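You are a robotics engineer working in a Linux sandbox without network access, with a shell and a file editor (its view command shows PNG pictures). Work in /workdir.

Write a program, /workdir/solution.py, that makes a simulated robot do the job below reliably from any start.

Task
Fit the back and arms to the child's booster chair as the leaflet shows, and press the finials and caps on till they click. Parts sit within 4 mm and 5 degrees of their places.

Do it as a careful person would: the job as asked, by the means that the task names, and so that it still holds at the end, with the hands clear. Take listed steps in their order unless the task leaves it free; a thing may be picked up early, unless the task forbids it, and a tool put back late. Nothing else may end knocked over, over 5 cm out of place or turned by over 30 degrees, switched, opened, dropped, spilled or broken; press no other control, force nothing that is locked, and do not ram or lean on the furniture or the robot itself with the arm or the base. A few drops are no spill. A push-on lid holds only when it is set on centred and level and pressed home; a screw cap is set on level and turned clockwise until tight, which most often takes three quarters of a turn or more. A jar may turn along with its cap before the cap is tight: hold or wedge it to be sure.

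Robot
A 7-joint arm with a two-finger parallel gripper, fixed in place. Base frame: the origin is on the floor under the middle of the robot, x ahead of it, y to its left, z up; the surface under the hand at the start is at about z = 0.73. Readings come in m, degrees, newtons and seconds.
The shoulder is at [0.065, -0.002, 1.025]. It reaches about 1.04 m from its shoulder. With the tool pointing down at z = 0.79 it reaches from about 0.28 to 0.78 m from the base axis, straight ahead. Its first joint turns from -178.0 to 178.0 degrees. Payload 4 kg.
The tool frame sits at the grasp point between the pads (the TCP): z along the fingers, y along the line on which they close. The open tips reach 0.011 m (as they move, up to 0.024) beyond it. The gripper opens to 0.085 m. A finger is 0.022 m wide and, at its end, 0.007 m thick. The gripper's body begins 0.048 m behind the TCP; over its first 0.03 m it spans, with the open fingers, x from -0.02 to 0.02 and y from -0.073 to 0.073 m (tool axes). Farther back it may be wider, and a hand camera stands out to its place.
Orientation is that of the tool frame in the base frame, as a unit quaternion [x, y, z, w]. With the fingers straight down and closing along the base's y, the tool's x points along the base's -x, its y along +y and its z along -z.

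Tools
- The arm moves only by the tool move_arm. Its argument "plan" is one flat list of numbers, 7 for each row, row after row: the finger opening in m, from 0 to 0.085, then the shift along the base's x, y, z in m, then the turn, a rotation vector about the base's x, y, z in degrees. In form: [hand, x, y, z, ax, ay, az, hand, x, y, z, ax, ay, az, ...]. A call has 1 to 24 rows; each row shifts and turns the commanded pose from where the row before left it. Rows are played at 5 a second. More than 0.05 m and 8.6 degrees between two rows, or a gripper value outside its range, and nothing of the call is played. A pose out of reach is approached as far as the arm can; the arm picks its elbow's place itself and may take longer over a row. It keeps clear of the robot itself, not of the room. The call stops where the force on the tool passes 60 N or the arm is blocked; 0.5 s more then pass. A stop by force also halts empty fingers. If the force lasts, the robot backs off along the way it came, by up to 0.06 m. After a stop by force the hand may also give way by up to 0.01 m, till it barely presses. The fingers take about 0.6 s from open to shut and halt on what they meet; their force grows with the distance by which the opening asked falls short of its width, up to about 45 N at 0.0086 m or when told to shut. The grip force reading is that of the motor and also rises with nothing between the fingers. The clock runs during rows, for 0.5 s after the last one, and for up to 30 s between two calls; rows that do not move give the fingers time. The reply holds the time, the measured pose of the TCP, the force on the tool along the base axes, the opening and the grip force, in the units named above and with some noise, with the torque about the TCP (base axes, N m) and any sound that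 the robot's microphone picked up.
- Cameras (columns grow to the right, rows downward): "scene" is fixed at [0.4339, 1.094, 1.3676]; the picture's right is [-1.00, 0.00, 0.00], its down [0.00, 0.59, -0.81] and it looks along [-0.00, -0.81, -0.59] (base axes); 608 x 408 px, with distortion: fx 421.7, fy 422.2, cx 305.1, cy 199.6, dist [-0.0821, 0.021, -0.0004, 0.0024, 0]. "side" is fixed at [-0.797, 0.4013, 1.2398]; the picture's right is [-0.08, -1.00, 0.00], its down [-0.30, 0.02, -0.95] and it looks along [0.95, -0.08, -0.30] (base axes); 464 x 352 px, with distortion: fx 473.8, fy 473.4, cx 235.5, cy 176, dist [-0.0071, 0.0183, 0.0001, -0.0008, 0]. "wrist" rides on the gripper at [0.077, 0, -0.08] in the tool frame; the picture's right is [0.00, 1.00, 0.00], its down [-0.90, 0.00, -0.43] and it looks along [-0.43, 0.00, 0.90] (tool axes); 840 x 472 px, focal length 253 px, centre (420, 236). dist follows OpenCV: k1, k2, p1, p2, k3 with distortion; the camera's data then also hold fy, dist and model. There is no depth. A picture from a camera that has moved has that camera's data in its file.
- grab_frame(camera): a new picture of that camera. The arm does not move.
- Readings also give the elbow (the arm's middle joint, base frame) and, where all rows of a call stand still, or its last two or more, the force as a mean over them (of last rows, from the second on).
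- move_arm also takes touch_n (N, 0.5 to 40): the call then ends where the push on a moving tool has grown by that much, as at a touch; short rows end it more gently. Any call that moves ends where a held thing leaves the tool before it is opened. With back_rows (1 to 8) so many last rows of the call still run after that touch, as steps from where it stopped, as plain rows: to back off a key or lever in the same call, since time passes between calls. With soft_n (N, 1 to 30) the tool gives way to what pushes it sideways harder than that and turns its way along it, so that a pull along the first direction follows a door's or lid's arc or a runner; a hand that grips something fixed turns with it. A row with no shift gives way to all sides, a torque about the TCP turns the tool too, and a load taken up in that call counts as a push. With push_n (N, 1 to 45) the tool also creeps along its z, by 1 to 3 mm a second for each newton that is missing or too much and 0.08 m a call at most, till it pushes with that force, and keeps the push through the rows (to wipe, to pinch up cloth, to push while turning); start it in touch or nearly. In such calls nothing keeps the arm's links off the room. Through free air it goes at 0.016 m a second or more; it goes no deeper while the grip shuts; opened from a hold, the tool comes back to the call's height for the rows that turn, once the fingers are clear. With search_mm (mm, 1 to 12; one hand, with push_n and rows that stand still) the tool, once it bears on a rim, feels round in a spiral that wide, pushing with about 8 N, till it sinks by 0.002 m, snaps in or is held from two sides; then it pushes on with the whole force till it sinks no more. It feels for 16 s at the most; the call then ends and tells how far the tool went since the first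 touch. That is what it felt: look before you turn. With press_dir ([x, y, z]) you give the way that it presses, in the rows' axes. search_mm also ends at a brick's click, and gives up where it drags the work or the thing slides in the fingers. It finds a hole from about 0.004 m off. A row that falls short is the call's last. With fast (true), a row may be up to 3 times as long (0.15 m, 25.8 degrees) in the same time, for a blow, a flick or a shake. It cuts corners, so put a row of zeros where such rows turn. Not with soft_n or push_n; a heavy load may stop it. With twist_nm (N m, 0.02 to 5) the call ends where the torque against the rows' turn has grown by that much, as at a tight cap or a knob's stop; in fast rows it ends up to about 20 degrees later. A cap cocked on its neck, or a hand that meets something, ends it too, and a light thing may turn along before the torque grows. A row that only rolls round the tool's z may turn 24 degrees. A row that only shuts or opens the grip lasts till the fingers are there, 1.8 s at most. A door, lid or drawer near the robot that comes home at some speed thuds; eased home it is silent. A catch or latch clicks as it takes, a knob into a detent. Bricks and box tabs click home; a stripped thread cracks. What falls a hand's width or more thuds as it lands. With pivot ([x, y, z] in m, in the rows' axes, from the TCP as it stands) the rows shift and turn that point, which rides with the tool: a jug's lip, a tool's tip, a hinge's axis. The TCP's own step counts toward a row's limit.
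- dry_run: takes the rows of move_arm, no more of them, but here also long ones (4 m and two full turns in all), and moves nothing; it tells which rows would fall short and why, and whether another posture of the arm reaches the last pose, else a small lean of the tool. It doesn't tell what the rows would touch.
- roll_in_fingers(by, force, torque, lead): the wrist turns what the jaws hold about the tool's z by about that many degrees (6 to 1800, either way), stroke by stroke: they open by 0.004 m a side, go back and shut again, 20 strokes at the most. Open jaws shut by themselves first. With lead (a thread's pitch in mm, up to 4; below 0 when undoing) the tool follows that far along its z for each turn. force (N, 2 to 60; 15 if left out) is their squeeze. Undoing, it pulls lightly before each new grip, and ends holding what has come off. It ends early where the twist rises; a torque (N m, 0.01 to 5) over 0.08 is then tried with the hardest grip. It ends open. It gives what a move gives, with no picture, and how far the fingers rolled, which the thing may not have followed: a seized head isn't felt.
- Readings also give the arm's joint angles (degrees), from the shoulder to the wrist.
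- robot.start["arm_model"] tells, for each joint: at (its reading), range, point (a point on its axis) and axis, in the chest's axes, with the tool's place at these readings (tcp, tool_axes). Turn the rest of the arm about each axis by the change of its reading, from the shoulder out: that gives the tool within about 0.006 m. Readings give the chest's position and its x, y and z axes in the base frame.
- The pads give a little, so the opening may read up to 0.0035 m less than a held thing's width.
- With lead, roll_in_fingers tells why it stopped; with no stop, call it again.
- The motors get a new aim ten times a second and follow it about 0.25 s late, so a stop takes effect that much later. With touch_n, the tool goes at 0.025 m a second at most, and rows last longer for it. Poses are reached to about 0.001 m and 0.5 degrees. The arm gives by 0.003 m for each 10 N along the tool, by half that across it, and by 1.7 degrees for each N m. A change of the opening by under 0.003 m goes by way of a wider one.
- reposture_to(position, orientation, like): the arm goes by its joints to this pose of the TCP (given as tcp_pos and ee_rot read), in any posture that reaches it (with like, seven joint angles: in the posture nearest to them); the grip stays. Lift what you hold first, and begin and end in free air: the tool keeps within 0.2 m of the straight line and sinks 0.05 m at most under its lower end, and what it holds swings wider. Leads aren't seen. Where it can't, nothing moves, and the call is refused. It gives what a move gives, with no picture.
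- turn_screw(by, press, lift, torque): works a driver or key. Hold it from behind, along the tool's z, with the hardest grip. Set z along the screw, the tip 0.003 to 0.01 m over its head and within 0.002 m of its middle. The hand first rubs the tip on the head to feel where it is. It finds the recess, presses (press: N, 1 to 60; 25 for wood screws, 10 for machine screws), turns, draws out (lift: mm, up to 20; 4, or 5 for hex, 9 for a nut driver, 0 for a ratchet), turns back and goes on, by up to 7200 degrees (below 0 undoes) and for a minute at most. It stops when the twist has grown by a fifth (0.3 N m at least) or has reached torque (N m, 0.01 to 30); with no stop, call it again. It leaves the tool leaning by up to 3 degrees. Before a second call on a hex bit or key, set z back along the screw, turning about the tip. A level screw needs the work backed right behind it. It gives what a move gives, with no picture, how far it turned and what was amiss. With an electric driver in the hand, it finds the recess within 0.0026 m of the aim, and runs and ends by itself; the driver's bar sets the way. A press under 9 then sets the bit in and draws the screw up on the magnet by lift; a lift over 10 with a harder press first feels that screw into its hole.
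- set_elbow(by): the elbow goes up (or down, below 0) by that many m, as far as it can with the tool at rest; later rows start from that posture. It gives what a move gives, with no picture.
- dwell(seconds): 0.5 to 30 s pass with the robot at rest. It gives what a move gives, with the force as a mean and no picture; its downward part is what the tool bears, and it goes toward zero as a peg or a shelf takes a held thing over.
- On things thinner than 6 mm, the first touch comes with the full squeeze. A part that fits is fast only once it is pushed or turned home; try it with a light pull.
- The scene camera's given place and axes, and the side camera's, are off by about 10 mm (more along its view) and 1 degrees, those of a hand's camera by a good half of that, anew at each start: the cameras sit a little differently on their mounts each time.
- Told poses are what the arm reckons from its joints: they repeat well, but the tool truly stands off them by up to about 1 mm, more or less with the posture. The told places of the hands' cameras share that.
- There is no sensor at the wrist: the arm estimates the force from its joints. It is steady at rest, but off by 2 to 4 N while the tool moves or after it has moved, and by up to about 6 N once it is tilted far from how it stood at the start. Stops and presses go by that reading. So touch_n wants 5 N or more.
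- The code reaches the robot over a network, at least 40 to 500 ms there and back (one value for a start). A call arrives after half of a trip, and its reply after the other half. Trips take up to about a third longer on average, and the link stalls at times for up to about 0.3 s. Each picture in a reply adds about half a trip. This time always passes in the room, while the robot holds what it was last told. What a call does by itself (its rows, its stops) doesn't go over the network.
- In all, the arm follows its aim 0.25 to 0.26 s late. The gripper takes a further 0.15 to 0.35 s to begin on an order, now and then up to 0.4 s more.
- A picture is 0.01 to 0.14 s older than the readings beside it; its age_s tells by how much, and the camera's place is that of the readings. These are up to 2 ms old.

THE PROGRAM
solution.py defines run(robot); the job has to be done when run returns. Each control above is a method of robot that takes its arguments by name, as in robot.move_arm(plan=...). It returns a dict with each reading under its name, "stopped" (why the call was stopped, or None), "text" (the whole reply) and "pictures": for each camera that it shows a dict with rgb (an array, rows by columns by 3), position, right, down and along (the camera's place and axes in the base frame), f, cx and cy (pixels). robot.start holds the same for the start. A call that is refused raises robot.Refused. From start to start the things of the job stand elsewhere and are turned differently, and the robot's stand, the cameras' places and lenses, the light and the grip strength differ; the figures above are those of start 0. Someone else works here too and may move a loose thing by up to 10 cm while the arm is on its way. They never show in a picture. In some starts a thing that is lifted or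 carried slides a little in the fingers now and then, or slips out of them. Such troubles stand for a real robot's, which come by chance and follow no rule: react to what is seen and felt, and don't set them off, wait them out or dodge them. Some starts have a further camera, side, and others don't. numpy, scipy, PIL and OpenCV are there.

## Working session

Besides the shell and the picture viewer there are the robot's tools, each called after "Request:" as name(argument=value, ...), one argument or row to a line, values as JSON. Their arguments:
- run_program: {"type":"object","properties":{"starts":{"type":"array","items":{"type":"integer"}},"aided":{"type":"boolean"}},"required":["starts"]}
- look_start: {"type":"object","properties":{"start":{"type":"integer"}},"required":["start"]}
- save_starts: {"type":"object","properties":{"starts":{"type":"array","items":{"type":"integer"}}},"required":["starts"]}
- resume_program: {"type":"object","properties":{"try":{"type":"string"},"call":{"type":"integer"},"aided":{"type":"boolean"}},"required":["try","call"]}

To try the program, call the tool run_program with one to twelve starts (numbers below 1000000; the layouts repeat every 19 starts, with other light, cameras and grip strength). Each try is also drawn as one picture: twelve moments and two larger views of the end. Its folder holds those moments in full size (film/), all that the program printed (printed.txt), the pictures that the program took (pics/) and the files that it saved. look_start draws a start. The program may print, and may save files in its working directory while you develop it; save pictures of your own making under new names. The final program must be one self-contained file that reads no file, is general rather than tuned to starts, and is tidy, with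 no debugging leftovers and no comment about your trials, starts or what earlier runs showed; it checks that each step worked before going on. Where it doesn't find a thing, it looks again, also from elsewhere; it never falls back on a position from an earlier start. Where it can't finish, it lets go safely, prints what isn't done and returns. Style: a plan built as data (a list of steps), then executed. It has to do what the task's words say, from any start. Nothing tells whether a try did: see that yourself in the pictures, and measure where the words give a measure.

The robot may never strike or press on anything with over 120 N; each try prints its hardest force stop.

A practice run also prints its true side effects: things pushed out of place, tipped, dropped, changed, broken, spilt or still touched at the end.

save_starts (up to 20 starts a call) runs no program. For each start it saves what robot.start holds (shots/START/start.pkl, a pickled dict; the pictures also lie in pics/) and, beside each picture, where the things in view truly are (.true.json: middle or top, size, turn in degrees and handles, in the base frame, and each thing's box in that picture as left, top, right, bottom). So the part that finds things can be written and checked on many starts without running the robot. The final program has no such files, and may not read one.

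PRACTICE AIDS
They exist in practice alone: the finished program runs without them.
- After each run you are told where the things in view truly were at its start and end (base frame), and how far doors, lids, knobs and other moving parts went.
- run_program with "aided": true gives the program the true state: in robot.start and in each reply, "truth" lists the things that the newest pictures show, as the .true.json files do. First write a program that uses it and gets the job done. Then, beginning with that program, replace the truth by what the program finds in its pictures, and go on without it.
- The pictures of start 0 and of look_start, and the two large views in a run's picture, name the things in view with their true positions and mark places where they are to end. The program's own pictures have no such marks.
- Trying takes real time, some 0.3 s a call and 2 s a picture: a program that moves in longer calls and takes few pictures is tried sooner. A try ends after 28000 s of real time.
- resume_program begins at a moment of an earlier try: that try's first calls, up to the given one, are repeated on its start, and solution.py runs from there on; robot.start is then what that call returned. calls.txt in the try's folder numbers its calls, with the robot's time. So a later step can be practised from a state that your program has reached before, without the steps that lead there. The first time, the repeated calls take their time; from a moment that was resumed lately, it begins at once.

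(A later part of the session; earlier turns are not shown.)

```bash
cd /workdir; wc -l src/*.py; cat src/h_job.py
```

```text
   160 src/a_core.py
   234 src/b_shapes.py
   101 src/c_parts.py
   247 src/d_view.py
   155 src/e_arm.py
   436 src/f_world.py
   327 src/g_plan.py
   519 src/h_job.py
  2179 total
# --------------------------------------------------------------------------- the work

# Where the pads meet a part, and how far it may be off along and about the tool's axes there.
PADS = np.array([0, 0, 0.017])
PEG_PLAY = np.array([0.001, 0.001, 0.0004, 1.2, 2.5, 1.0])
BAR_PLAY = np.array([0.0006, 0.0007, 0.0004, 0.5, 1.5, 0.7])
KNOB_PLAY = np.array([0.0007, 0.001, 0.001, 0, 0, 0])
FOOT_PLAY = np.array([0, 0, 0, 0, 2.0, 0])
SWINGS = (2.5, 5, 8, 11, 14, 17, *range(21, 61, 4))

# How high a peg is over its place when its foot bears on the rim of the hole.
ON_RIM = 0.0185

# Places to look from, as polar poses with the bearing counted from the seat's.
OVERVIEW = [(-20, 0.41, 1.08, 0, 15, 0), (-17, 0.55, 1.08, 0, 30, 0),
            (20, 0.55, 1.08, 0, 30, 0), (22, 0.41, 1.08, 0, 15, 0)]
LOOKOUTS = [OVERVIEW + [(0, 0.6, 1.05, -70, 0, 0)],
            [(side, 0.45, 1.03, 0, 0, 0) for side in (50, 25, 0, -20, -38)],
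            [(side, 0.7, 1.06, 0, 25, 0) for side in (-22, -8, 8, 24, 40)]]

# Where to try next after a miss: offsets toward the camera and across (m).
PECKS = np.array([(0, 0), (0, 0), (1.5, 0), (-1.5, 0), (0, 1.5), (0, -1.5), (3, 0), (-3, 0),
                  (2, 2), (-2, -2), (2, -2), (-2, 2)]) * MM


class Fitter:
    def __init__(self, robot):
        self.robot, self.arm, self.world = robot, Arm(robot), World()
        self.kin, self.planner = self.arm.kin, Planner(self.world, self.arm.kin)
        self.hold = self.origin = self.width = None

    @property
    def held(self):
        return next(iter(self.world.guests(self.arm)), None)

    def body(self):
        """The hand and what it holds, as balls in the tool's axes."""
        held = self.held
        return np.vstack([hand_balls(self.arm.gap)] + ([held.place.carry(held.kind.balls)] if held else []))

    def look(self, at_held=False):
        """A picture from the hand; the next move starts from where the hand truly is."""
        arm = self.arm
        arm.aim = arm.pose
        return View(arm.picture(), self.world.mount, arm.pose.carry(hand_balls(arm.gap) if at_held else self.body()))

    def travel(self, goal, opening=None):
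        arm, held = self.arm, self.held
        opening = arm.opening if opening is None else opening
        body = self.body() if held else np.vstack([self.body(), hand_balls(opening)])
        rows = Route(self.world, self.kin, arm.aim, goal, body, [held]).rows
        arm.opening = opening
        arm.follow(rows)

    # ---- finding things

    def spot_seat(self):
        """Roughly where the seat is; for as long as no camera shows it, the hand turns to other sides."""
        arm, shoulder = self.arm, self.kin.shoulder
        for side in (None, 0, 40, -40):
            if side is not None:
                arm.face(side)
            found = []
            for name in self.robot.start["pictures"]:
                view = self.look() if name == "wrist" else View(arm.picture(name))
                chart = Chart([view], shoulder, 0.95, 0.008)
                found += chart.search(*SEAT.rests[0][:2], SEAT_TOP, abs(apart(chart.xy, shoulder) - 0.65) < 0.3, 1)
            if found:
                return max(found, key=lambda f: f[0])[1].p
        raise Trouble("the seat was not found")

    def survey(self):
        """Finds the seat, the table round it and all the parts."""
        arm, world, kin = self.arm, self.world, self.kin
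        world.forget()
        seat = self.spot_seat()
        out, radius = kin.outward(seat), min(apart(seat, kin.shoulder) - 0.03, 0.61)
        arm.face(out)
        views = []
        arm.opening = 0.0
        for side, *polar in OVERVIEW + [(0, radius, 1.01, -70, 0, 0)]:
            arm.move(kin.pose([out + side, *polar]))
            views.append(self.look())
        if not (world.find_seat(Chart(views[1:3], seat, 0.2, 0.005)) and world.calibrate(views)):
            raise Trouble("the seat was not found")
        if not world.find_rack(Chart(views, world.seat.pose.p, 0.52, 0.004)):
            raise Trouble("the rack was not found")
        self.chart_ground(views)
        self.travel(kin.pose([out, radius + 0.03, 0.91, 60, 0, 0]), 0.085)
        views.append(self.look())
        world.calibrate(views)
        world.take_stock(views)
        self.chart_ground(views)
        if world.missing():
            self.search(LOOKOUTS[1:])
        world.tidy = False

    def chart_ground(self, views):
        self.world.ground = Ground(views, self.world.things, self.kin.shoulder)
        self.kin.walls = self.world.ground.walls

    def views_from(self, poses):
        """Pictures from those of the poses that the hand can get to."""
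        views = []
        for pose in poses:
            if self.kin.slack(pose) > 0 and self.world.clearance(pose.carry(self.body()), [self.held]) > 0.015:
                with suppress(NoWay):
                    self.travel(pose, 0.0)
                    views.append(self.look())
        return views

    def look_closely(self, thing):
        """Finds the thing anew in views from all sides, or drops it from the list; gives those views."""
        world, thing.unsure = self.world, False
        views = self.views_from(self.planner.viewpoints(thing.middle))
        world.things.remove(thing)
        found = len(views) > 1 and world.find_fallen(thing.kind, views, thing.middle, 0.14, 0.55)
        if found:
            thing.put(found.pose, found.host)
        (world.things if found else world.mirages).append(thing)
        return views

    def search(self, lookouts=LOOKOUTS):
        """Looks over the table again, from more places for as long as a part is missing."""
        world, views = self.world, []
        for polars in lookouts:
            out = self.kin.outward(world.seat.pose.p)
            views = views[-7:] + self.views_from(self.kin.pose(np.add(polars, [out, 0, 0, 0, 0, 0])))
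            if views:
                world.take_stock(views)
            for thing in world.spare():
                if thing.unsure:
                    views += self.look_closely(thing)[::2]
            if not world.missing():
                return

    def check(self, host, view, least=0.15, ignoring=()):
        """Puts the place of the seat or the rack right; gives its pose as this view has it."""
        fit = self.world.fit_host(host, [view], SETTLED, ignoring=ignoring)
        if fit.support < least * (1 if host.kind is SEAT else 0.7):
            raise Trouble(f"the {host.kind.name} is not where it was")
        host.put(Pose.flat(at_height(fit.pose.p, host.pose.p[2]), fit.pose.yaw))
        return fit.pose

    # ---- taking and setting down

    def approach(self, thing, grasp, opening):
        """Brings the open hand over the thing, looks where it is now and comes down to the grasp."""
        arm, world = self.arm, self.world
        tool = thing.pose * grasp
        over = max(max(thing.bounds()[1][2], CUSHION_TOP) + 0.012 + fingertip(opening) - tool.p[2], 0.025)
        self.travel(tool.raised(over), opening)
        view = self.look()
        if thing.host:
            self.check(thing.host, view, 0.3)
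        fit = world.follow(thing, [view])
        if not thing.host and (fit.support < 0.4 or apart(fit.pose(thing.kind.middle), thing.middle) > 0.02):
            raise Trouble(f"the {thing.kind.name} is not where it was")
        thing.put(fit.pose, thing.host)
        tool = fit.pose * grasp
        arm.move(tool.raised(over - 0.004), step=0.01)
        if arm.feel(tool, newtons=9.0, step=0.005) and arm.pose.p[2] > tool.p[2] + 0.003:
            raise Trouble(f"the hand met something on its way to the {thing.kind.name}")
        if thing.kind in BARS and world.has_slid(thing, self.look()):
            raise Trouble(f"the {thing.kind.name} has moved along its length")

    def take(self, choice):
        arm, thing = self.arm, choice.thing
        if thing is self.held:
            return
        thing.unsure = True
        self.approach(thing, choice.grasp, choice.grip.opening)
        arm.grip(0.0)
        if abs(arm.gap - choice.grip.width) > 0.0035:
            raise Trouble(f"the {thing.kind.name} is not between the fingers")
        aimed, self.origin = thing.pose * choice.grasp, Choice(0, thing, thing.pose, host=thing.host)
        off = np.r_[arm.pose.local(aimed.p), turn_between(arm.pose.R, aimed.R) @ arm.pose.R] * [1, 0, 1, 0, 1, 0]
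        thing.put(arm.pose.nudged(off) * choice.hold.inverse(), arm)
        self.hold, self.width, arm.held_by = thing.place, arm.gap, choice.grip
        thing.unsure, self.world.mirages = False, []
        arm.move(arm.aim.raised(0.04), step=0.014)
        if abs(arm.gap - choice.grip.width) > 0.0035:
            arm.feel(arm.aim.raised(-0.04))
            arm.grip(choice.grip.opening)
            raise Trouble(f"the {thing.kind.name} slid in the fingers")

    def let_go(self, pose, host):
        """Opens the fingers and lifts the hand clear of the part, which is then at this pose."""
        arm, held = self.arm, self.held
        held.put(pose, host)
        arm.grip(arm.gap + 0.018)
        arm.rise(max(held.bounds()[1][2] + 0.008 + fingertip(arm.opening) - arm.aim.p[2], 0.03))

    def set_down(self, choice):
        """Sets the held part down on the table, or into a place on its host."""
        thing, host = self.held, choice.host
        tool = choice.target * thing.place.inverse()
        self.travel(tool.raised(thing.kind.stages[0] if host else 0.03))
        if host:
            place, clicks = host.pose.inverse() * choice.target, self.arm.clicks
            self.lower(host, place)
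            self.press(host, place, clicks)
        else:
            self.arm.feel(tool.raised(-0.003))
            self.let_go(choice.target, None)

    def shove(self, choice):
        """Moves a thing over the table, with two fingers hooked behind it or by a handle."""
        arm, thing, hook = self.arm, choice.thing, choice.grip
        shift = choice.target.p - thing.pose.p
        self.approach(thing, choice.grasp, hook.opening)
        start, slack = arm.aim, (0.002 if hook.handle else 0.008) * unit(shift)
        hooked = start.shifted(slack).raised(-hook.sink)
        if hook.handle:
            arm.grip(0.0)
        arm.feel(hooked, hooked.shifted(shift), newtons=35.0, step=0.005)
        thing.put(thing.pose.shifted((arm.pose.p - hooked.p) * [1, 1, 0]))
        arm.feel(Pose(at_height(arm.aim.p - slack, start.p[2] + 0.006 * (not hook.handle)), start.R), newtons=30.0)
        arm.grip(hook.opening)
        arm.rise(0.045)
        self.search()

    def rearrange(self, thing, target, ghosts=()):
        """Moves a part to where it is handier for its way to the target, and clear of the ghosts; False if it can't."""
        picks = self.planner.picks(thing, rough=True)
        with self.world.imagining(ghosts):
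            choice = self.planner.parking(thing, picks, target)
        if choice.cost < np.inf:
            self.take(choice)
            self.set_down(choice)
        elif self.held:
            self.set_down(self.origin)
        elif thing.kind is ARMREST and (choice := self.planner.drawing(thing, 0.1)).cost < np.inf:
            self.shove(choice)
        else:
            return False
        return True

    def unblock(self, thing):
        """Moves another part away from one that the hand can't get at; False if it can't."""
        other, keep_clear = self.planner.blocker(thing), Thing(SEAT, Pose(at_height(thing.middle, SEAT_TOP)))
        return other is not None and self.rearrange(other, self.world.seat.pose * first_place(other.kind), [keep_clear])

    def shift(self, plan):
        """Carries out the shove that plan gives, after clearing the seat's way; False if there is none."""
        for _ in range(8):
            choice = plan()
            if choice.cost == np.inf:
                return False
            thing = self.planner.in_way(choice.target) if choice.thing.kind is SEAT else None
            if thing is None:
                self.shove(choice)
                return True
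            ghosts = self.planner.trail(choice.target)
            ghosts += [Thing(kind, choice.target * place) for kind, place in CHAIR if kind not in KNOBS]
            if not self.rearrange(thing, choice.target * first_place(thing.kind), ghosts):
                return False
        return False

    def free(self, thing):
        """Shifts a part that the hand can't get at, or the seat beside it; False if it can't."""
        planner, seat = self.planner, self.world.seat
        if planner.access(thing) < np.inf:
            return False
        behind_seat = apart(thing.middle, self.kin.shoulder) > apart(seat.pose.p, self.kin.shoulder) + 0.1
        if self.shift(lambda: planner.freeing(thing)):
            return True
        return behind_seat and self.shift(lambda: planner.drawing(seat, 0.06))

    def draw_seat(self):
        """Draws the seat nearer if some of its places are out of reach; False if it is left where it is."""
        length = self.planner.too_far()
        return length > 0 and self.shift(lambda: self.planner.drawing(self.world.seat, length + 0.015))

    def draw_seat_near(self):
        for _ in range(4):
            if not self.draw_seat():
                return

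    def lay_out(self):
        """Moves the parts that the hand could not get at once the chair has grown beside them."""
        world, seat = self.world, self.world.seat
        for _ in range(10):
            for thing in [t for t in world.spare() if t.host is None]:
                first = [kind for kind, _ in CHAIR].index(thing.kind)
                ghosts = [Thing(kind, seat.pose * place) for kind, place in CHAIR[:first + thing.kind.round + 1]
                          if kind is not thing.kind]
                with world.imagining(ghosts, [t for t in world.spare() if t.kind in [kind for kind, _ in CHAIR[:first]]]):
                    handy = any(costs.min() < 9 for _, costs, *_ in self.planner.picks(thing, rough=True))
                if not handy and (self.rearrange(thing, seat.pose * CHAIR[first][1], ghosts) or self.free(thing)):
                    break
            else:
                return

    # ---- fitting

    def tool_for(self, pose):
        """The tool pose that brings the held part to this pose; a round one keeps its spin and a slight lean."""
        held = self.held
        now = self.arm.aim * held.place
        if held.kind.round:
            foot = held.kind.solids[0].z[0] * UP
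            R = now.R if now.lean < 1.5 else turn_onto(now.R[:, 2], pose.R[:, 2]) @ now.R
            pose = Pose(pose(foot) - R @ foot, R)
        return pose * held.place.inverse()

    def check_held(self, view, floor, widest, slides):
        """Puts right how the part sits in the fingers: it may have swung by up to widest, or slid down as in slides."""
        held, kind, tool = self.held, self.held.kind, self.arm.pose
        play = PEG_PLAY if kind in PEGS else KNOB_PLAY if kind in KNOBS else BAR_PLAY
        pads, hiders, swung = tool * Pose(PADS), self.world.hiders(held), turn_between(self.hold.R, held.place.R)[1]
        shade = 1.0 if kind in PEGS else 0.5

        def rated(slide, swing):
            guess = (tool * self.hold.turned(turn([0, swung + swing, 0]), PADS)).raised(-slide)
            doubt = np.maximum(play, [0, 0, 0.0025, 0, 0, 0]) if slide else play
            fit = Fit(kind.in_hand, guess, [view], doubt, 0.003, hiders, floor, frame=pads, shade=shade)
            unlikely = 7 if slide else 3 + abs(swing) / 5 if swing else 0
            return (fit.support - 0.35) * fit.count - unlikely, fit, slide

        swings = [side * swing for swing in SWINGS for side in (1, -1) if swing <= widest and kind not in KNOBS]
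        guesses = [rated(slide, 0) for slide in (0, *slides)] + [rated(0, swing) for swing in swings]
        _, fit, slide = max(guesses, key=lambda guess: guess[0])
        if fit.support > 0.25:
            held.put(fit.pose, self.arm)
            self.hold = held.place if slide else self.hold
        if kind in PEGS and held.pose.p[2] > floor + 0.02:
            foot = Fit(Outline(Foot(kind.solids[0])), held.pose, [view], FOOT_PLAY, 0.004, hiders, frame=pads)
            held.put(foot.pose, self.arm)
        return fit

    def note_slide(self, length):
        self.held.put(self.held.pose.raised(-length), self.arm)
        self.hold, self.width = self.held.place, self.arm.gap

    def sight(self, host, place, widest, slides=(), least=0.15):
        """Looks at the host and the held part; gives the part's target and how high its highest end is over it."""
        view, held = self.look(at_held=True), self.held
        target = self.check(host, view, least) * place
        self.check_held(view, target.p[2] + 0.002, widest, slides)
        points = held.kind.balls[:, :3]
        return target, (held.pose(points) - target(points))[:, 2].max()

    def lower(self, host, place):
        """Brings the held part down into its place on the host, lining it up stage by stage."""
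        arm, held, peg = self.arm, self.held, self.held.kind in PEGS
        stages, stage, lowest, pecks = [*held.kind.stages, -0.006, -0.02], 0, len(held.kind.stages) - 1, list(PECKS)
        if held.kind is SPINDLE and not arm.held_by.rough:
            self.note_slide((self.width - arm.gap) / SPINDLE_TAPER)
        clicks, tilt, may_droop = arm.clicks, arm.aim.R[2, 2], self.origin.target.lean > 45
        target, lift = self.sight(host, place, 60 if may_droop else 8, held.kind.slides, 0.3)
        while pecks:
            aside = turn([0, 0, bearing(arm.aim.R[:, 1]) + 90]) @ [*pecks[0], 0]
            over, under = (self.tool_for(target.shifted(aside).raised(height)) for height in stages[stage:stage + 2])
            if over.R[2, 2] > tilt + 0.25:
                raise Trouble(f"the {held.kind.name} has swung too far in the fingers")
            touched = arm.feel(over, over, under, newtons=9.0, step=0.003) or arm.pose.p[2] > under.p[2] + 0.003
            if arm.clicks > clicks and held.kind in KNOBS:
                return
            slid = held.pose.p[2] - target.p[2] - ON_RIM
            if touched and peg and slid > 0.004:
                self.note_slide(slid)
                stage = lowest
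            target, lift = self.sight(host, place, 8 if peg and (touched or stage < lowest) else 30)
            if touched and lift < (0.012 if peg else 0.005):
                return
            if not touched and stage <= lowest and lift < stages[stage + 1] + 0.005:
                stage += 1
                continue
            stage, pecks = min(stage, lowest), pecks[1:]
            lifted = [held.pose.raised(0.003)] if peg else []
            lifted += [target.raised(lift + 0.003), target.raised(max(stages[stage], lift + 0.003))]
            arm.feel(*map(self.tool_for, lifted), newtons=15.0)
            target, lift = self.sight(host, place, 8)
        arm.feel(self.tool_for(target.raised(stages[0])), newtons=15.0)
        raise Trouble(f"the {held.kind.name} does not go into its place")

    def press(self, host, place, clicks):
        """Presses the held part home and lets go; a knob that has not clicked by then is pressed with the shut fingers."""
        arm, thing = self.arm, self.held
        for newtons in (10.0, 18.0):
            arm.feel(arm.aim.raised(-0.006), newtons=newtons, step=0.002)
            if thing.kind not in KNOBS or arm.clicks > clicks:
                return self.let_go(host.pose * place, host)
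        self.let_go(host.pose * place, host)
        self.push_home(thing)

    def push_home(self, thing):
        """Presses a part that sits at its place with the shut fingers."""
        arm, tool, clicks = self.arm, self.planner.pressing(thing), self.arm.clicks
        thing.unsure = True
        self.travel(tool.raised(0.025), 0.0)
        arm.feel(tool.raised(-0.025), newtons=35.0 if thing.kind in KNOBS else 12.0)
        arm.rise(tool.p[2] + 0.03 - arm.aim.p[2])
        clicked_before = clicks > sum(t.fitted for t in self.world.things if t.kind in KNOBS)
        if thing.kind in KNOBS and arm.clicks == clicks and not clicked_before:
            raise Trouble(f"the {thing.kind.name} did not click")

    def sits(self, thing, views, least):
        """Whether the views show the part within the allowed bounds of its place on the seat."""
        seat = self.world.fit_host(self.world.seat, views, SETTLED, ignoring=[thing]).pose
        fit, target = self.world.fit(thing, views, SEATED if len(views) == 1 else FALLEN, 0.004, 0.5), seat * thing.place
        off = norm(fit.pose(thing.kind.middle) - target(thing.kind.middle))
        return fit.score > least and off < 0.004 and fit.pose.lean < 4

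    def verify(self, thing):
        """Checks that the part sits in its place, from more sides if one look leaves that open."""
        views, thing.unsure = [self.look()], True
        self.check(self.world.seat, views[0], ignoring=[thing])
        if not self.sits(thing, views, 0.6):
            views += self.views_from(self.planner.viewpoints(thing.middle)[:4])
            if not self.sits(thing, views, 0.42):
                raise Trouble(f"the {thing.kind.name} does not sit in its place")
        thing.fitted, thing.unsure = True, False

    def fetch(self, kind, place):
        """Takes a part of this kind so that it can be brought to its place; one that is out of the rack goes first."""
        world, planner = self.world, self.planner
        for limit in range(20, 80, 10):
            target = world.seat.pose * place
            spare = sorted(world.spare(kind), key=lambda t: apart(t.middle, self.kin.shoulder))
            for things in [[self.held]] if self.held else [[t for t in spare if t.host is not world.rack], spare]:
                choice = cheapest(planner.direct(thing, target) for thing in things)
                if choice.cost < limit:
                    self.take(choice)
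                    return choice._replace(host=world.seat)
                if things and not self.held and self.draw_seat():
                    break
                if any(self.rearrange(t, target) for t in things) or any(self.unblock(t) or self.free(t) for t in things):
                    break
            else:
                break
        raise Trouble(f"there is no way to bring the {kind.name} to its place" if spare else f"no {kind.name} was found")

    def fit(self, kind, place):
        """Fits a part of this kind at its place on the seat."""
        seat = self.world.seat
        thing = self.world.standing_at(seat.pose * place)
        if thing and thing.kind is kind and thing.host is seat:
            thing.put(seat.pose * place, seat)
            self.push_home(thing)
        else:
            choice = self.fetch(kind, place)
            thing = choice.thing
            self.set_down(choice)
        self.verify(thing)

    def finish(self):
        """Lifts the hand clear and checks all parts once more."""
        world = self.world
        views = self.views_from(self.kin.pose(np.add(OVERVIEW[::-1], [self.kin.outward(world.seat.pose.p), 0, 0, 0, 0, 0])))
        if not views:
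            raise Trouble("there is no way to a place to look from")
        for thing in world.guests(world.seat):
            fit = world.fit(thing, views, SEATED, 0.004, 0.5)
            if fit.score < 0.35 and fit.count > 150:
                raise Trouble(f"the {thing.kind.name} at {thing.place.p[0] / MM:.0f} mm is not seen in its place")

    # ---- after trouble

    def back_off(self):
        """Lifts the hand out of the work; unless it still holds a part, it opens first."""
        arm, held = self.arm, self.held
        if not arm.held_by:
            arm.grip(arm.opening or min(arm.gap + 0.018, 0.085))
        if held and not arm.held_by:
            self.world.lost_at, held.unsure = held.middle, True
            held.put(self.origin.target, self.origin.host)
        rises = [rise for rise in (0.0, 0.03, 0.06, 0.09) if not rise or self.kin.slack(arm.aim.raised(rise)) > 0]
        arm.rise(rises[-1])

    def recover(self):
        """Takes stock anew; a bar is put back first, as the camera can't always tell where the fingers hold it."""
        self.back_off()
        if self.held and not self.held.kind.round:
            with suppress(NoWay):
                self.set_down(self.origin)
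        if not self.world.tidy:
            self.search()

    def give_up(self):
        """Puts a held part back and lifts the hand."""
        with suppress(Trouble, self.robot.Refused):
            self.back_off()
            if self.held:
                self.set_down(self.origin._replace(host=None))


Step = namedtuple("Step", "words action arguments", defaults=[()])
PLAN = [Step("find the parts", Fitter.survey),
        Step("draw the seat within reach", Fitter.draw_seat_near),
        Step("lay the parts out within reach", Fitter.lay_out),
        *[Step(f"fit the {kind.name} at {place.p[0] / MM:.0f} mm", Fitter.fit, (kind, place)) for kind, place in CHAIR],
        Step("look the chair over", Fitter.finish)]
TRIES = 8


def attempt(fitter, step):
    """Carries out a step, taking stock anew after each failure; False if it can't be done."""
    for count in range(TRIES):
        try:
            fitter.planner.unrest = 2.0 * count
            if count:
                fitter.recover()
            step.action(fitter, *step.arguments)
            return True
        except (Trouble, fitter.robot.Refused) as trouble:
            print(f"Trying to {step.words}: {trouble}.")
    return False


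def run(robot):
    fitter = Fitter(robot)
    for done, step in enumerate(PLAN):
        if not attempt(fitter, step):
            fitter.give_up()
            print("Not done:", "; ".join(left.words for left in PLAN[done:]))
            return
    print("The chair is put together.")
```

```bash
cd /workdir; cat w/tail.py; cat w/build.sh; cat w/ed.py; ls runs | tail -20
```

```text
# ======================= DEV TAIL (not part of the final program) =======================
import pickle, time as _time, traceback, os
np.set_printoptions(suppress=True, linewidth=200)
KINDS = {k.name: k for k in list(globals().values()) if isinstance(k, Kind)}
class Dev:
    calls = 0; pics = []; states = []; f = None; job = None; t = 0.0
def dlog(*a):
    print(f"[{Dev.calls:3d} {Dev.t:5.1f}]", *a, file=Dev.f, flush=True)
def mm(v): return np.round(np.asarray(v) * 1000, 1)
def dpose(a, b):
    """b relative to a, in a's axes: mm and degrees"""
    return np.r_[mm(a.local(b.p)), np.round(turn_between(a.R, b.R) @ a.R, 1)]
def gindex(kind, g): return next((i for i, o in enumerate(kind.grips) if o.grasps is getattr(g, "grasps", None)), None)
def snapshot(job):
    w = job.world; T = w.things
    host = lambda t: None if t.host is None else 'arm' if t.host is job.arm else T.index(t.host)
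    d = dict(kin=job.kin.__dict__, mount=w.mount, aim=(job.arm.aim.p, job.arm.aim.R), opening=job.arm.opening, call=Dev.calls,
             tool=(job.arm.pose.p, job.arm.pose.R), gap=job.arm.gap, grip=job.arm.held_by and gindex(job.held.kind, job.arm.held_by), clicks=job.arm.clicks,
             origin=job.origin and (job.origin.target.p, job.origin.target.R, job.origin.host and T.index(job.origin.host)), hold=job.hold and (job.hold.p, job.hold.R),
             things=[(t.kind.name, t.place.p, t.place.R, host(t), {k: v for k, v in t.__dict__.items() if isinstance(v, (bool, int, float, str))}) for t in T])
    return d
def planes(w, c):
    if w.shape[1] == 3: return w
    if w.min() > 0.99: return np.zeros((0, 3))
    y, x = np.nonzero(abs(w) < 0.1); k = np.linalg.lstsq(np.column_stack([-(x * 0.004 + c[0]), -(y * 0.004 + c[1]), np.ones(len(x))]), w[y, x], rcond=None)[0]
    return k[None]
def restore(job, d, ground):
    w = job.world; w.mount = d['mount']; w.things[:] = [Thing(KINDS[n], Pose(p, R)) for n, p, R, h, x in d['things']]
    for t, (n, p, R, h, x) in zip(w.things, d['things']):
        t.host = None if h is None else job.arm if h == 'arm' else w.things[h]; t.__dict__.update(x)
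    w.seat = next(iter(w.all(SEAT)), None); w.rack = next(iter(w.all(RACK)), None)
    job.arm.held_by = job.held and job.held.kind.grips[d.get("grip") or 0]; job.hold = Pose(*d['hold']) if d.get('hold') else job.held and job.held.place
    job.width = d['gap']; w.tidy = False; job.arm.clicks = d.get('clicks', 0)
    if d.get('origin'): p, R, h = d['origin']; job.origin = Choice(0, job.held, Pose(p, R), host=None if h is None else w.things[h])
    if ground:
        G = w.ground = Ground.__new__(Ground); G.walls, G.edge, G.clutter, c, G.beyond = ground; G.walls = job.kin.walls = planes(G.walls, c); G.shoulder = job.kin.shoulder; G.chart = Chart([], c + 0.7, 0.7, 0.004)
    job.arm.aim = Pose(*d['aim']); job.arm.opening = d['opening']
def stash(b):
    with open('dev.bin', 'ab') as f: at = f.tell(); f.write(b.tobytes())
    return at, len(b)
def dump():
    G = Dev.job.world.ground
    pickle.dump(dict(pics=Dev.pics, states=Dev.states, ground=G and (G.walls, G.edge, G.clutter, G.chart.corner, G.beyond)), open('dev.pkl', 'wb'))
class Spy:
    def __init__(s, robot): s.r = robot; s.start = robot.start; s.Refused = robot.Refused
    def __getattr__(s, name):
        def call(**k):
            Dev.calls += 1
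            r = getattr(s.r, name)(**k); Dev.t = r.get('time', Dev.t)
            if name == 'grab_frame':
                Dev.pics.append(dict(cam={a: b for a, b in r['pictures'][k['camera']].items() if a != 'rgb'}, camera=k['camera'], state=snapshot(Dev.job),
                                     png=stash(cv2.imencode('.png', np.asarray(r['pictures'][k['camera']]['rgb']))[1]), truth=r.get('truth'),
                                     tool=(r.get('tcp_pos'), r.get('ee_rot'), r.get('finger_gap'))))
                dlog('PIC', len(Dev.pics) - 1, k['camera'])
            else:
                ex = [l.replace('the force on the tool changed by as much as was asked', 'TOUCH')[:140] for l in r['text'].splitlines() if not l.startswith(('time', 'tcp', 'ee_', 'force', 'wrist_t', 'finger', 'joint', 'elbow', 'chest', 'mean'))]
                o = {a: b for a, b in k.items() if a not in ('plan', 'position', 'orientation', 'like')}
                P = Pose(r['tcp_pos'], Rotation.from_quat(r['ee_rot']).as_matrix())
                dlog(' ', name[:4], len(k.get('plan', [])) // 7, o or '', np.round(Dev.job.kin.polar(P), 4)[1:3], np.round(Dev.job.kin.polar(P)[[0, 3, 4, 5]]).astype(int), 'F', r['force'], 'T', r['wrist_torque'], 'gap', mm(r['finger_gap']), 'elb', int(1000 * (np.array(r['elbow']) - Dev.job.kin.shoulder) @ heading(bearing(Dev.job.kin.wrist(P)) + 90)), *ex)
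            return r
        return call
_Fit = Fit.__init__
def _fit(self, kind, guess, views, *a, **k):
    _Fit(self, kind, guess, views, *a, **k)
    if Dev.f and (len(views) == 1 or Dev.states[-1]['name'] == 'verify') and Dev.job.world.ground and not Dev.quiet and not (k.get('frame') and Dev.job.held):
        dlog('    fit', getattr(kind, 'name', 'chair'), len(views), f"sup {self.support:.2f} ends {self.ends:.2f} n {self.count}", dpose(guess, self.pose), f"lean {self.pose.lean:.1f}")
Fit.__init__ = _fit; Dev.quiet = False
NAMES = {'back post': 'back post', 'arm post': 'arm post', 'spindle': 'spindle', 'armrest': 'chair armrest', 'crest rail': 'rail', 'finial': 'finial', 'cap': 'cap'}
def describe(t, short=0):
    c = t.pose((t.kind.balls[:, :3].min(0) + t.kind.balls[:, :3].max(0)) / 2); T = [u for p in Dev.pics[-1:] for u in p['truth'] or [] if NAMES[t.kind.name] in u['name']]
    u = min(T, key=lambda u: norm(u['centre'] - c), default=None); true = f"e{norm(u['centre'] - c) * 1000:.0f} t{u['tilt']}" if u else ''
    return true if short else f"{t.kind.name} {np.round(c, 3)} lean {t.pose.lean:.0f} {t.host and t.host.kind.name} TRUE {true}"
def _hush(cls, name):
    f = getattr(cls, name)
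    def g(*a, **k):
        was, Dev.quiet = Dev.quiet, True
        try: r = f(*a, **k)
        finally: Dev.quiet = was
        if not was: dlog('   ', name, r if not isinstance(r, Thing) else describe(r))
        if name == 'find_fallen' and 0: dlog('       ', a[1].name, *[f"{f.support:.2f}/{f.count} l{f.pose.lean:.0f} {describe(Thing(t.kind, f.pose, t.host), 1)} |" for t, f in sorted(a[0].debug, key=lambda x: -(x[1].support - 0.55) * x[1].count)[:4]])
        return r
    setattr(cls, name, g)
for _n in ('find_loose', 'find_rack', 'find_seat', 'find_fallen'): _hush(World, _n)
_ch = Fitter.check_held
def _check_held(self, *a, **k):
    t = self.held; before = t.pose; fit = _ch(self, *a, **k); pads = self.arm.pose.nudged([0, 0, 0.014, 0, 0, 0]); g = before.local(pads.p)
    dlog('    held', t.kind.name, f"sup {fit.support:.2f} ends {fit.ends:.2f} n {fit.count} pads", mm((t.pose(g) - pads.p) @ pads.R), 'origin', mm((t.pose.p - before.p) @ pads.R), np.round(turn_between(before.R, t.pose.R) @ pads.R, 1), f"lean {t.pose.lean:.1f} z {t.pose.p[2]:.4f}")
    T = Dev.pics[-1]['truth']
    if T and (S := [u for u in T if 'seat' in u['name']]):
        c = t.pose((t.kind.balls[:, :3].min(0) + t.kind.balls[:, :3].max(0)) / 2); off = self.world.seat.pose.p - 0.017 * UP - S[0]['centre']
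        u = min(T, key=lambda u: norm(u['centre'] + off - c)); dlog('       true-held', mm((u['centre'] + off - c) @ pads.R), 'tilt', u['tilt'])
    return fit
Fitter.check_held = _check_held
def _trace(name):
    f = getattr(Fitter, name)
    def g(self, *a, **k):
        show = lambda x: x.name if isinstance(x, Kind) else x.kind.name if isinstance(x, Thing) else f"cost {x.cost:.1f} {x.thing.kind.name} {x.grip and gindex(x.thing.kind, x.grip)} {x.host and x.host.kind.name}" if isinstance(x, Choice) else '' if isinstance(x, (Pose, View, list)) else x
        Dev.states.append(dict(name=name, step=Dev.step, **snapshot(self)))
        dlog('==', name, f"(state {len(Dev.states) - 1})", *map(show, a))
        try: return f(self, *a, **k)
        except Trouble as e: dlog('!! ', name, e); raise
    setattr(Fitter, name, g)
for _n in ('survey', 'fit', 'take', 'lower', 'press', 'let_go', 'verify', 'shove', 'rearrange', 'search', 'recover', 'finish', 'look_closely', 'push_home', 'give_up', 'draw_seat_near', 'lay_out', 'set_down'):
    if hasattr(Fitter, _n): _trace(_n)
_play = Arm.play
def _play_dropping(self, rows, **o):
    if Dev.drop is None or not self.held_by: return _play(self, rows, **o)
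    if Dev.drop == 99:
        if len(rows) < 5 or o: return _play(self, rows, **o)
        Dev.drop = len(rows) - int(Dev.rng.integers(1, 4))
    if Dev.drop >= len(rows):
        Dev.drop -= len(rows); return _play(self, rows, **o)
    k, Dev.drop = Dev.drop, None; rows = list(rows[:k + 3])
    if len(rows) > 24: _play(self, rows[:10], **o); rows, k = rows[10:], k - 10
    dlog('   FORCED DROP')
    self.reply = self.robot.move_arm(plan=[float(v) for i, r in enumerate(rows) for v in (self.opening if i < k else self.gap + 0.008, *r)] + [self.gap + 0.008] + [0.0] * 6)
    self.aim = self.pose; self.held_by = None
    raise Slipped('forced drop')
Arm.play = _play_dropping; Dev.drop = None
def begin(robot, resume=None):
    Dev.f = open('dev.txt', 'w'); Dev.step = 0
    if resume:
        D = pickle.load(open(f'/workdir/runs/{resume[0]}/dev.pkl', 'rb')); d = D['states'][resume[1]]
        Kinematics.__init__ = lambda s, st: s.__dict__.update(d['kin']); Dev.calls = d['call']; Dev.step = d['step']
    Dev.job = job = Fitter(Spy(robot))
    if resume: restore(job, d, D['ground'])
    return job
def dev_run(robot, resume=None, last=99, drops=0.0, kinds=None):
    job = begin(robot, resume); rng = np.random.default_rng(int(next(iter(robot.start['pictures'].values()))['rgb'].sum()) % 100000 if robot.start.get('pictures') else 0)
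    global TRIES; TRIES = 4
    try:
        if resume and len(resume) > 2: job.recover()
        for Dev.step in range(Dev.step, min(len(PLAN), last + 1)):
            step = PLAN[Dev.step]; Dev.drop = None
            if step.arguments and rng.random() < drops and (kinds is None or step.arguments[0] in kinds): Dev.rng = rng; Dev.drop = 99 if rng.random() < 0.6 else int(rng.integers(1, 14))
            if not attempt(job, step._replace(action=getattr(Fitter, step.action.__name__))):
                job.give_up(); print('GAVE UP at step', Dev.step, Dev.t); break
        else: print('finished', Dev.t)
    except Exception as e:
        dlog(traceback.format_exc()); print('CRASH at step', Dev.step, Dev.t, repr(e))
    finally: dump()
#!/bin/bash
# usage: build.sh 'python for run(robot) body'
cd /workdir; cat src/*.py w/tail.py > solution.py
if [ -f "$1" ]; then cat "$1" >> solution.py; else printf 'def run(robot):\n    %s\n' "${1:-dev_run(robot)}" >> solution.py; fi
python3 -c "import runpy; runpy.run_path('solution.py')" && wc -l src/*.py | tail -1
def sub(f,a,b,n=1):
    f='/workdir/'+f; s=open(f).read(); assert s.count(a)>=1,(f,a); open(f,'w').write(s.replace(a,b) if n==0 else s.replace(a,b,n))
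def cut(f,a,b,new):
    f='/workdir/'+f; s=open(f).read(); i=s.index(a); j=s.index(b,i) if b else len(s); open(f,'w').write(s[:i]+new+s[j:])
A,B,C,D,E,F,G,H=['src/'+n+'.py' for n in 'a_core b_shapes c_parts d_view e_arm f_world g_plan h_job'.split()]
043_start212
044_start213
044_start214
044_start215
044_start216
044_start217
044_start218
044_start219
044_start220
044_start221
044_start222
045_start213
046_start223
046_start224
046_start225
046_start226
046_start227
046_start228
046_start229
046_start230
```

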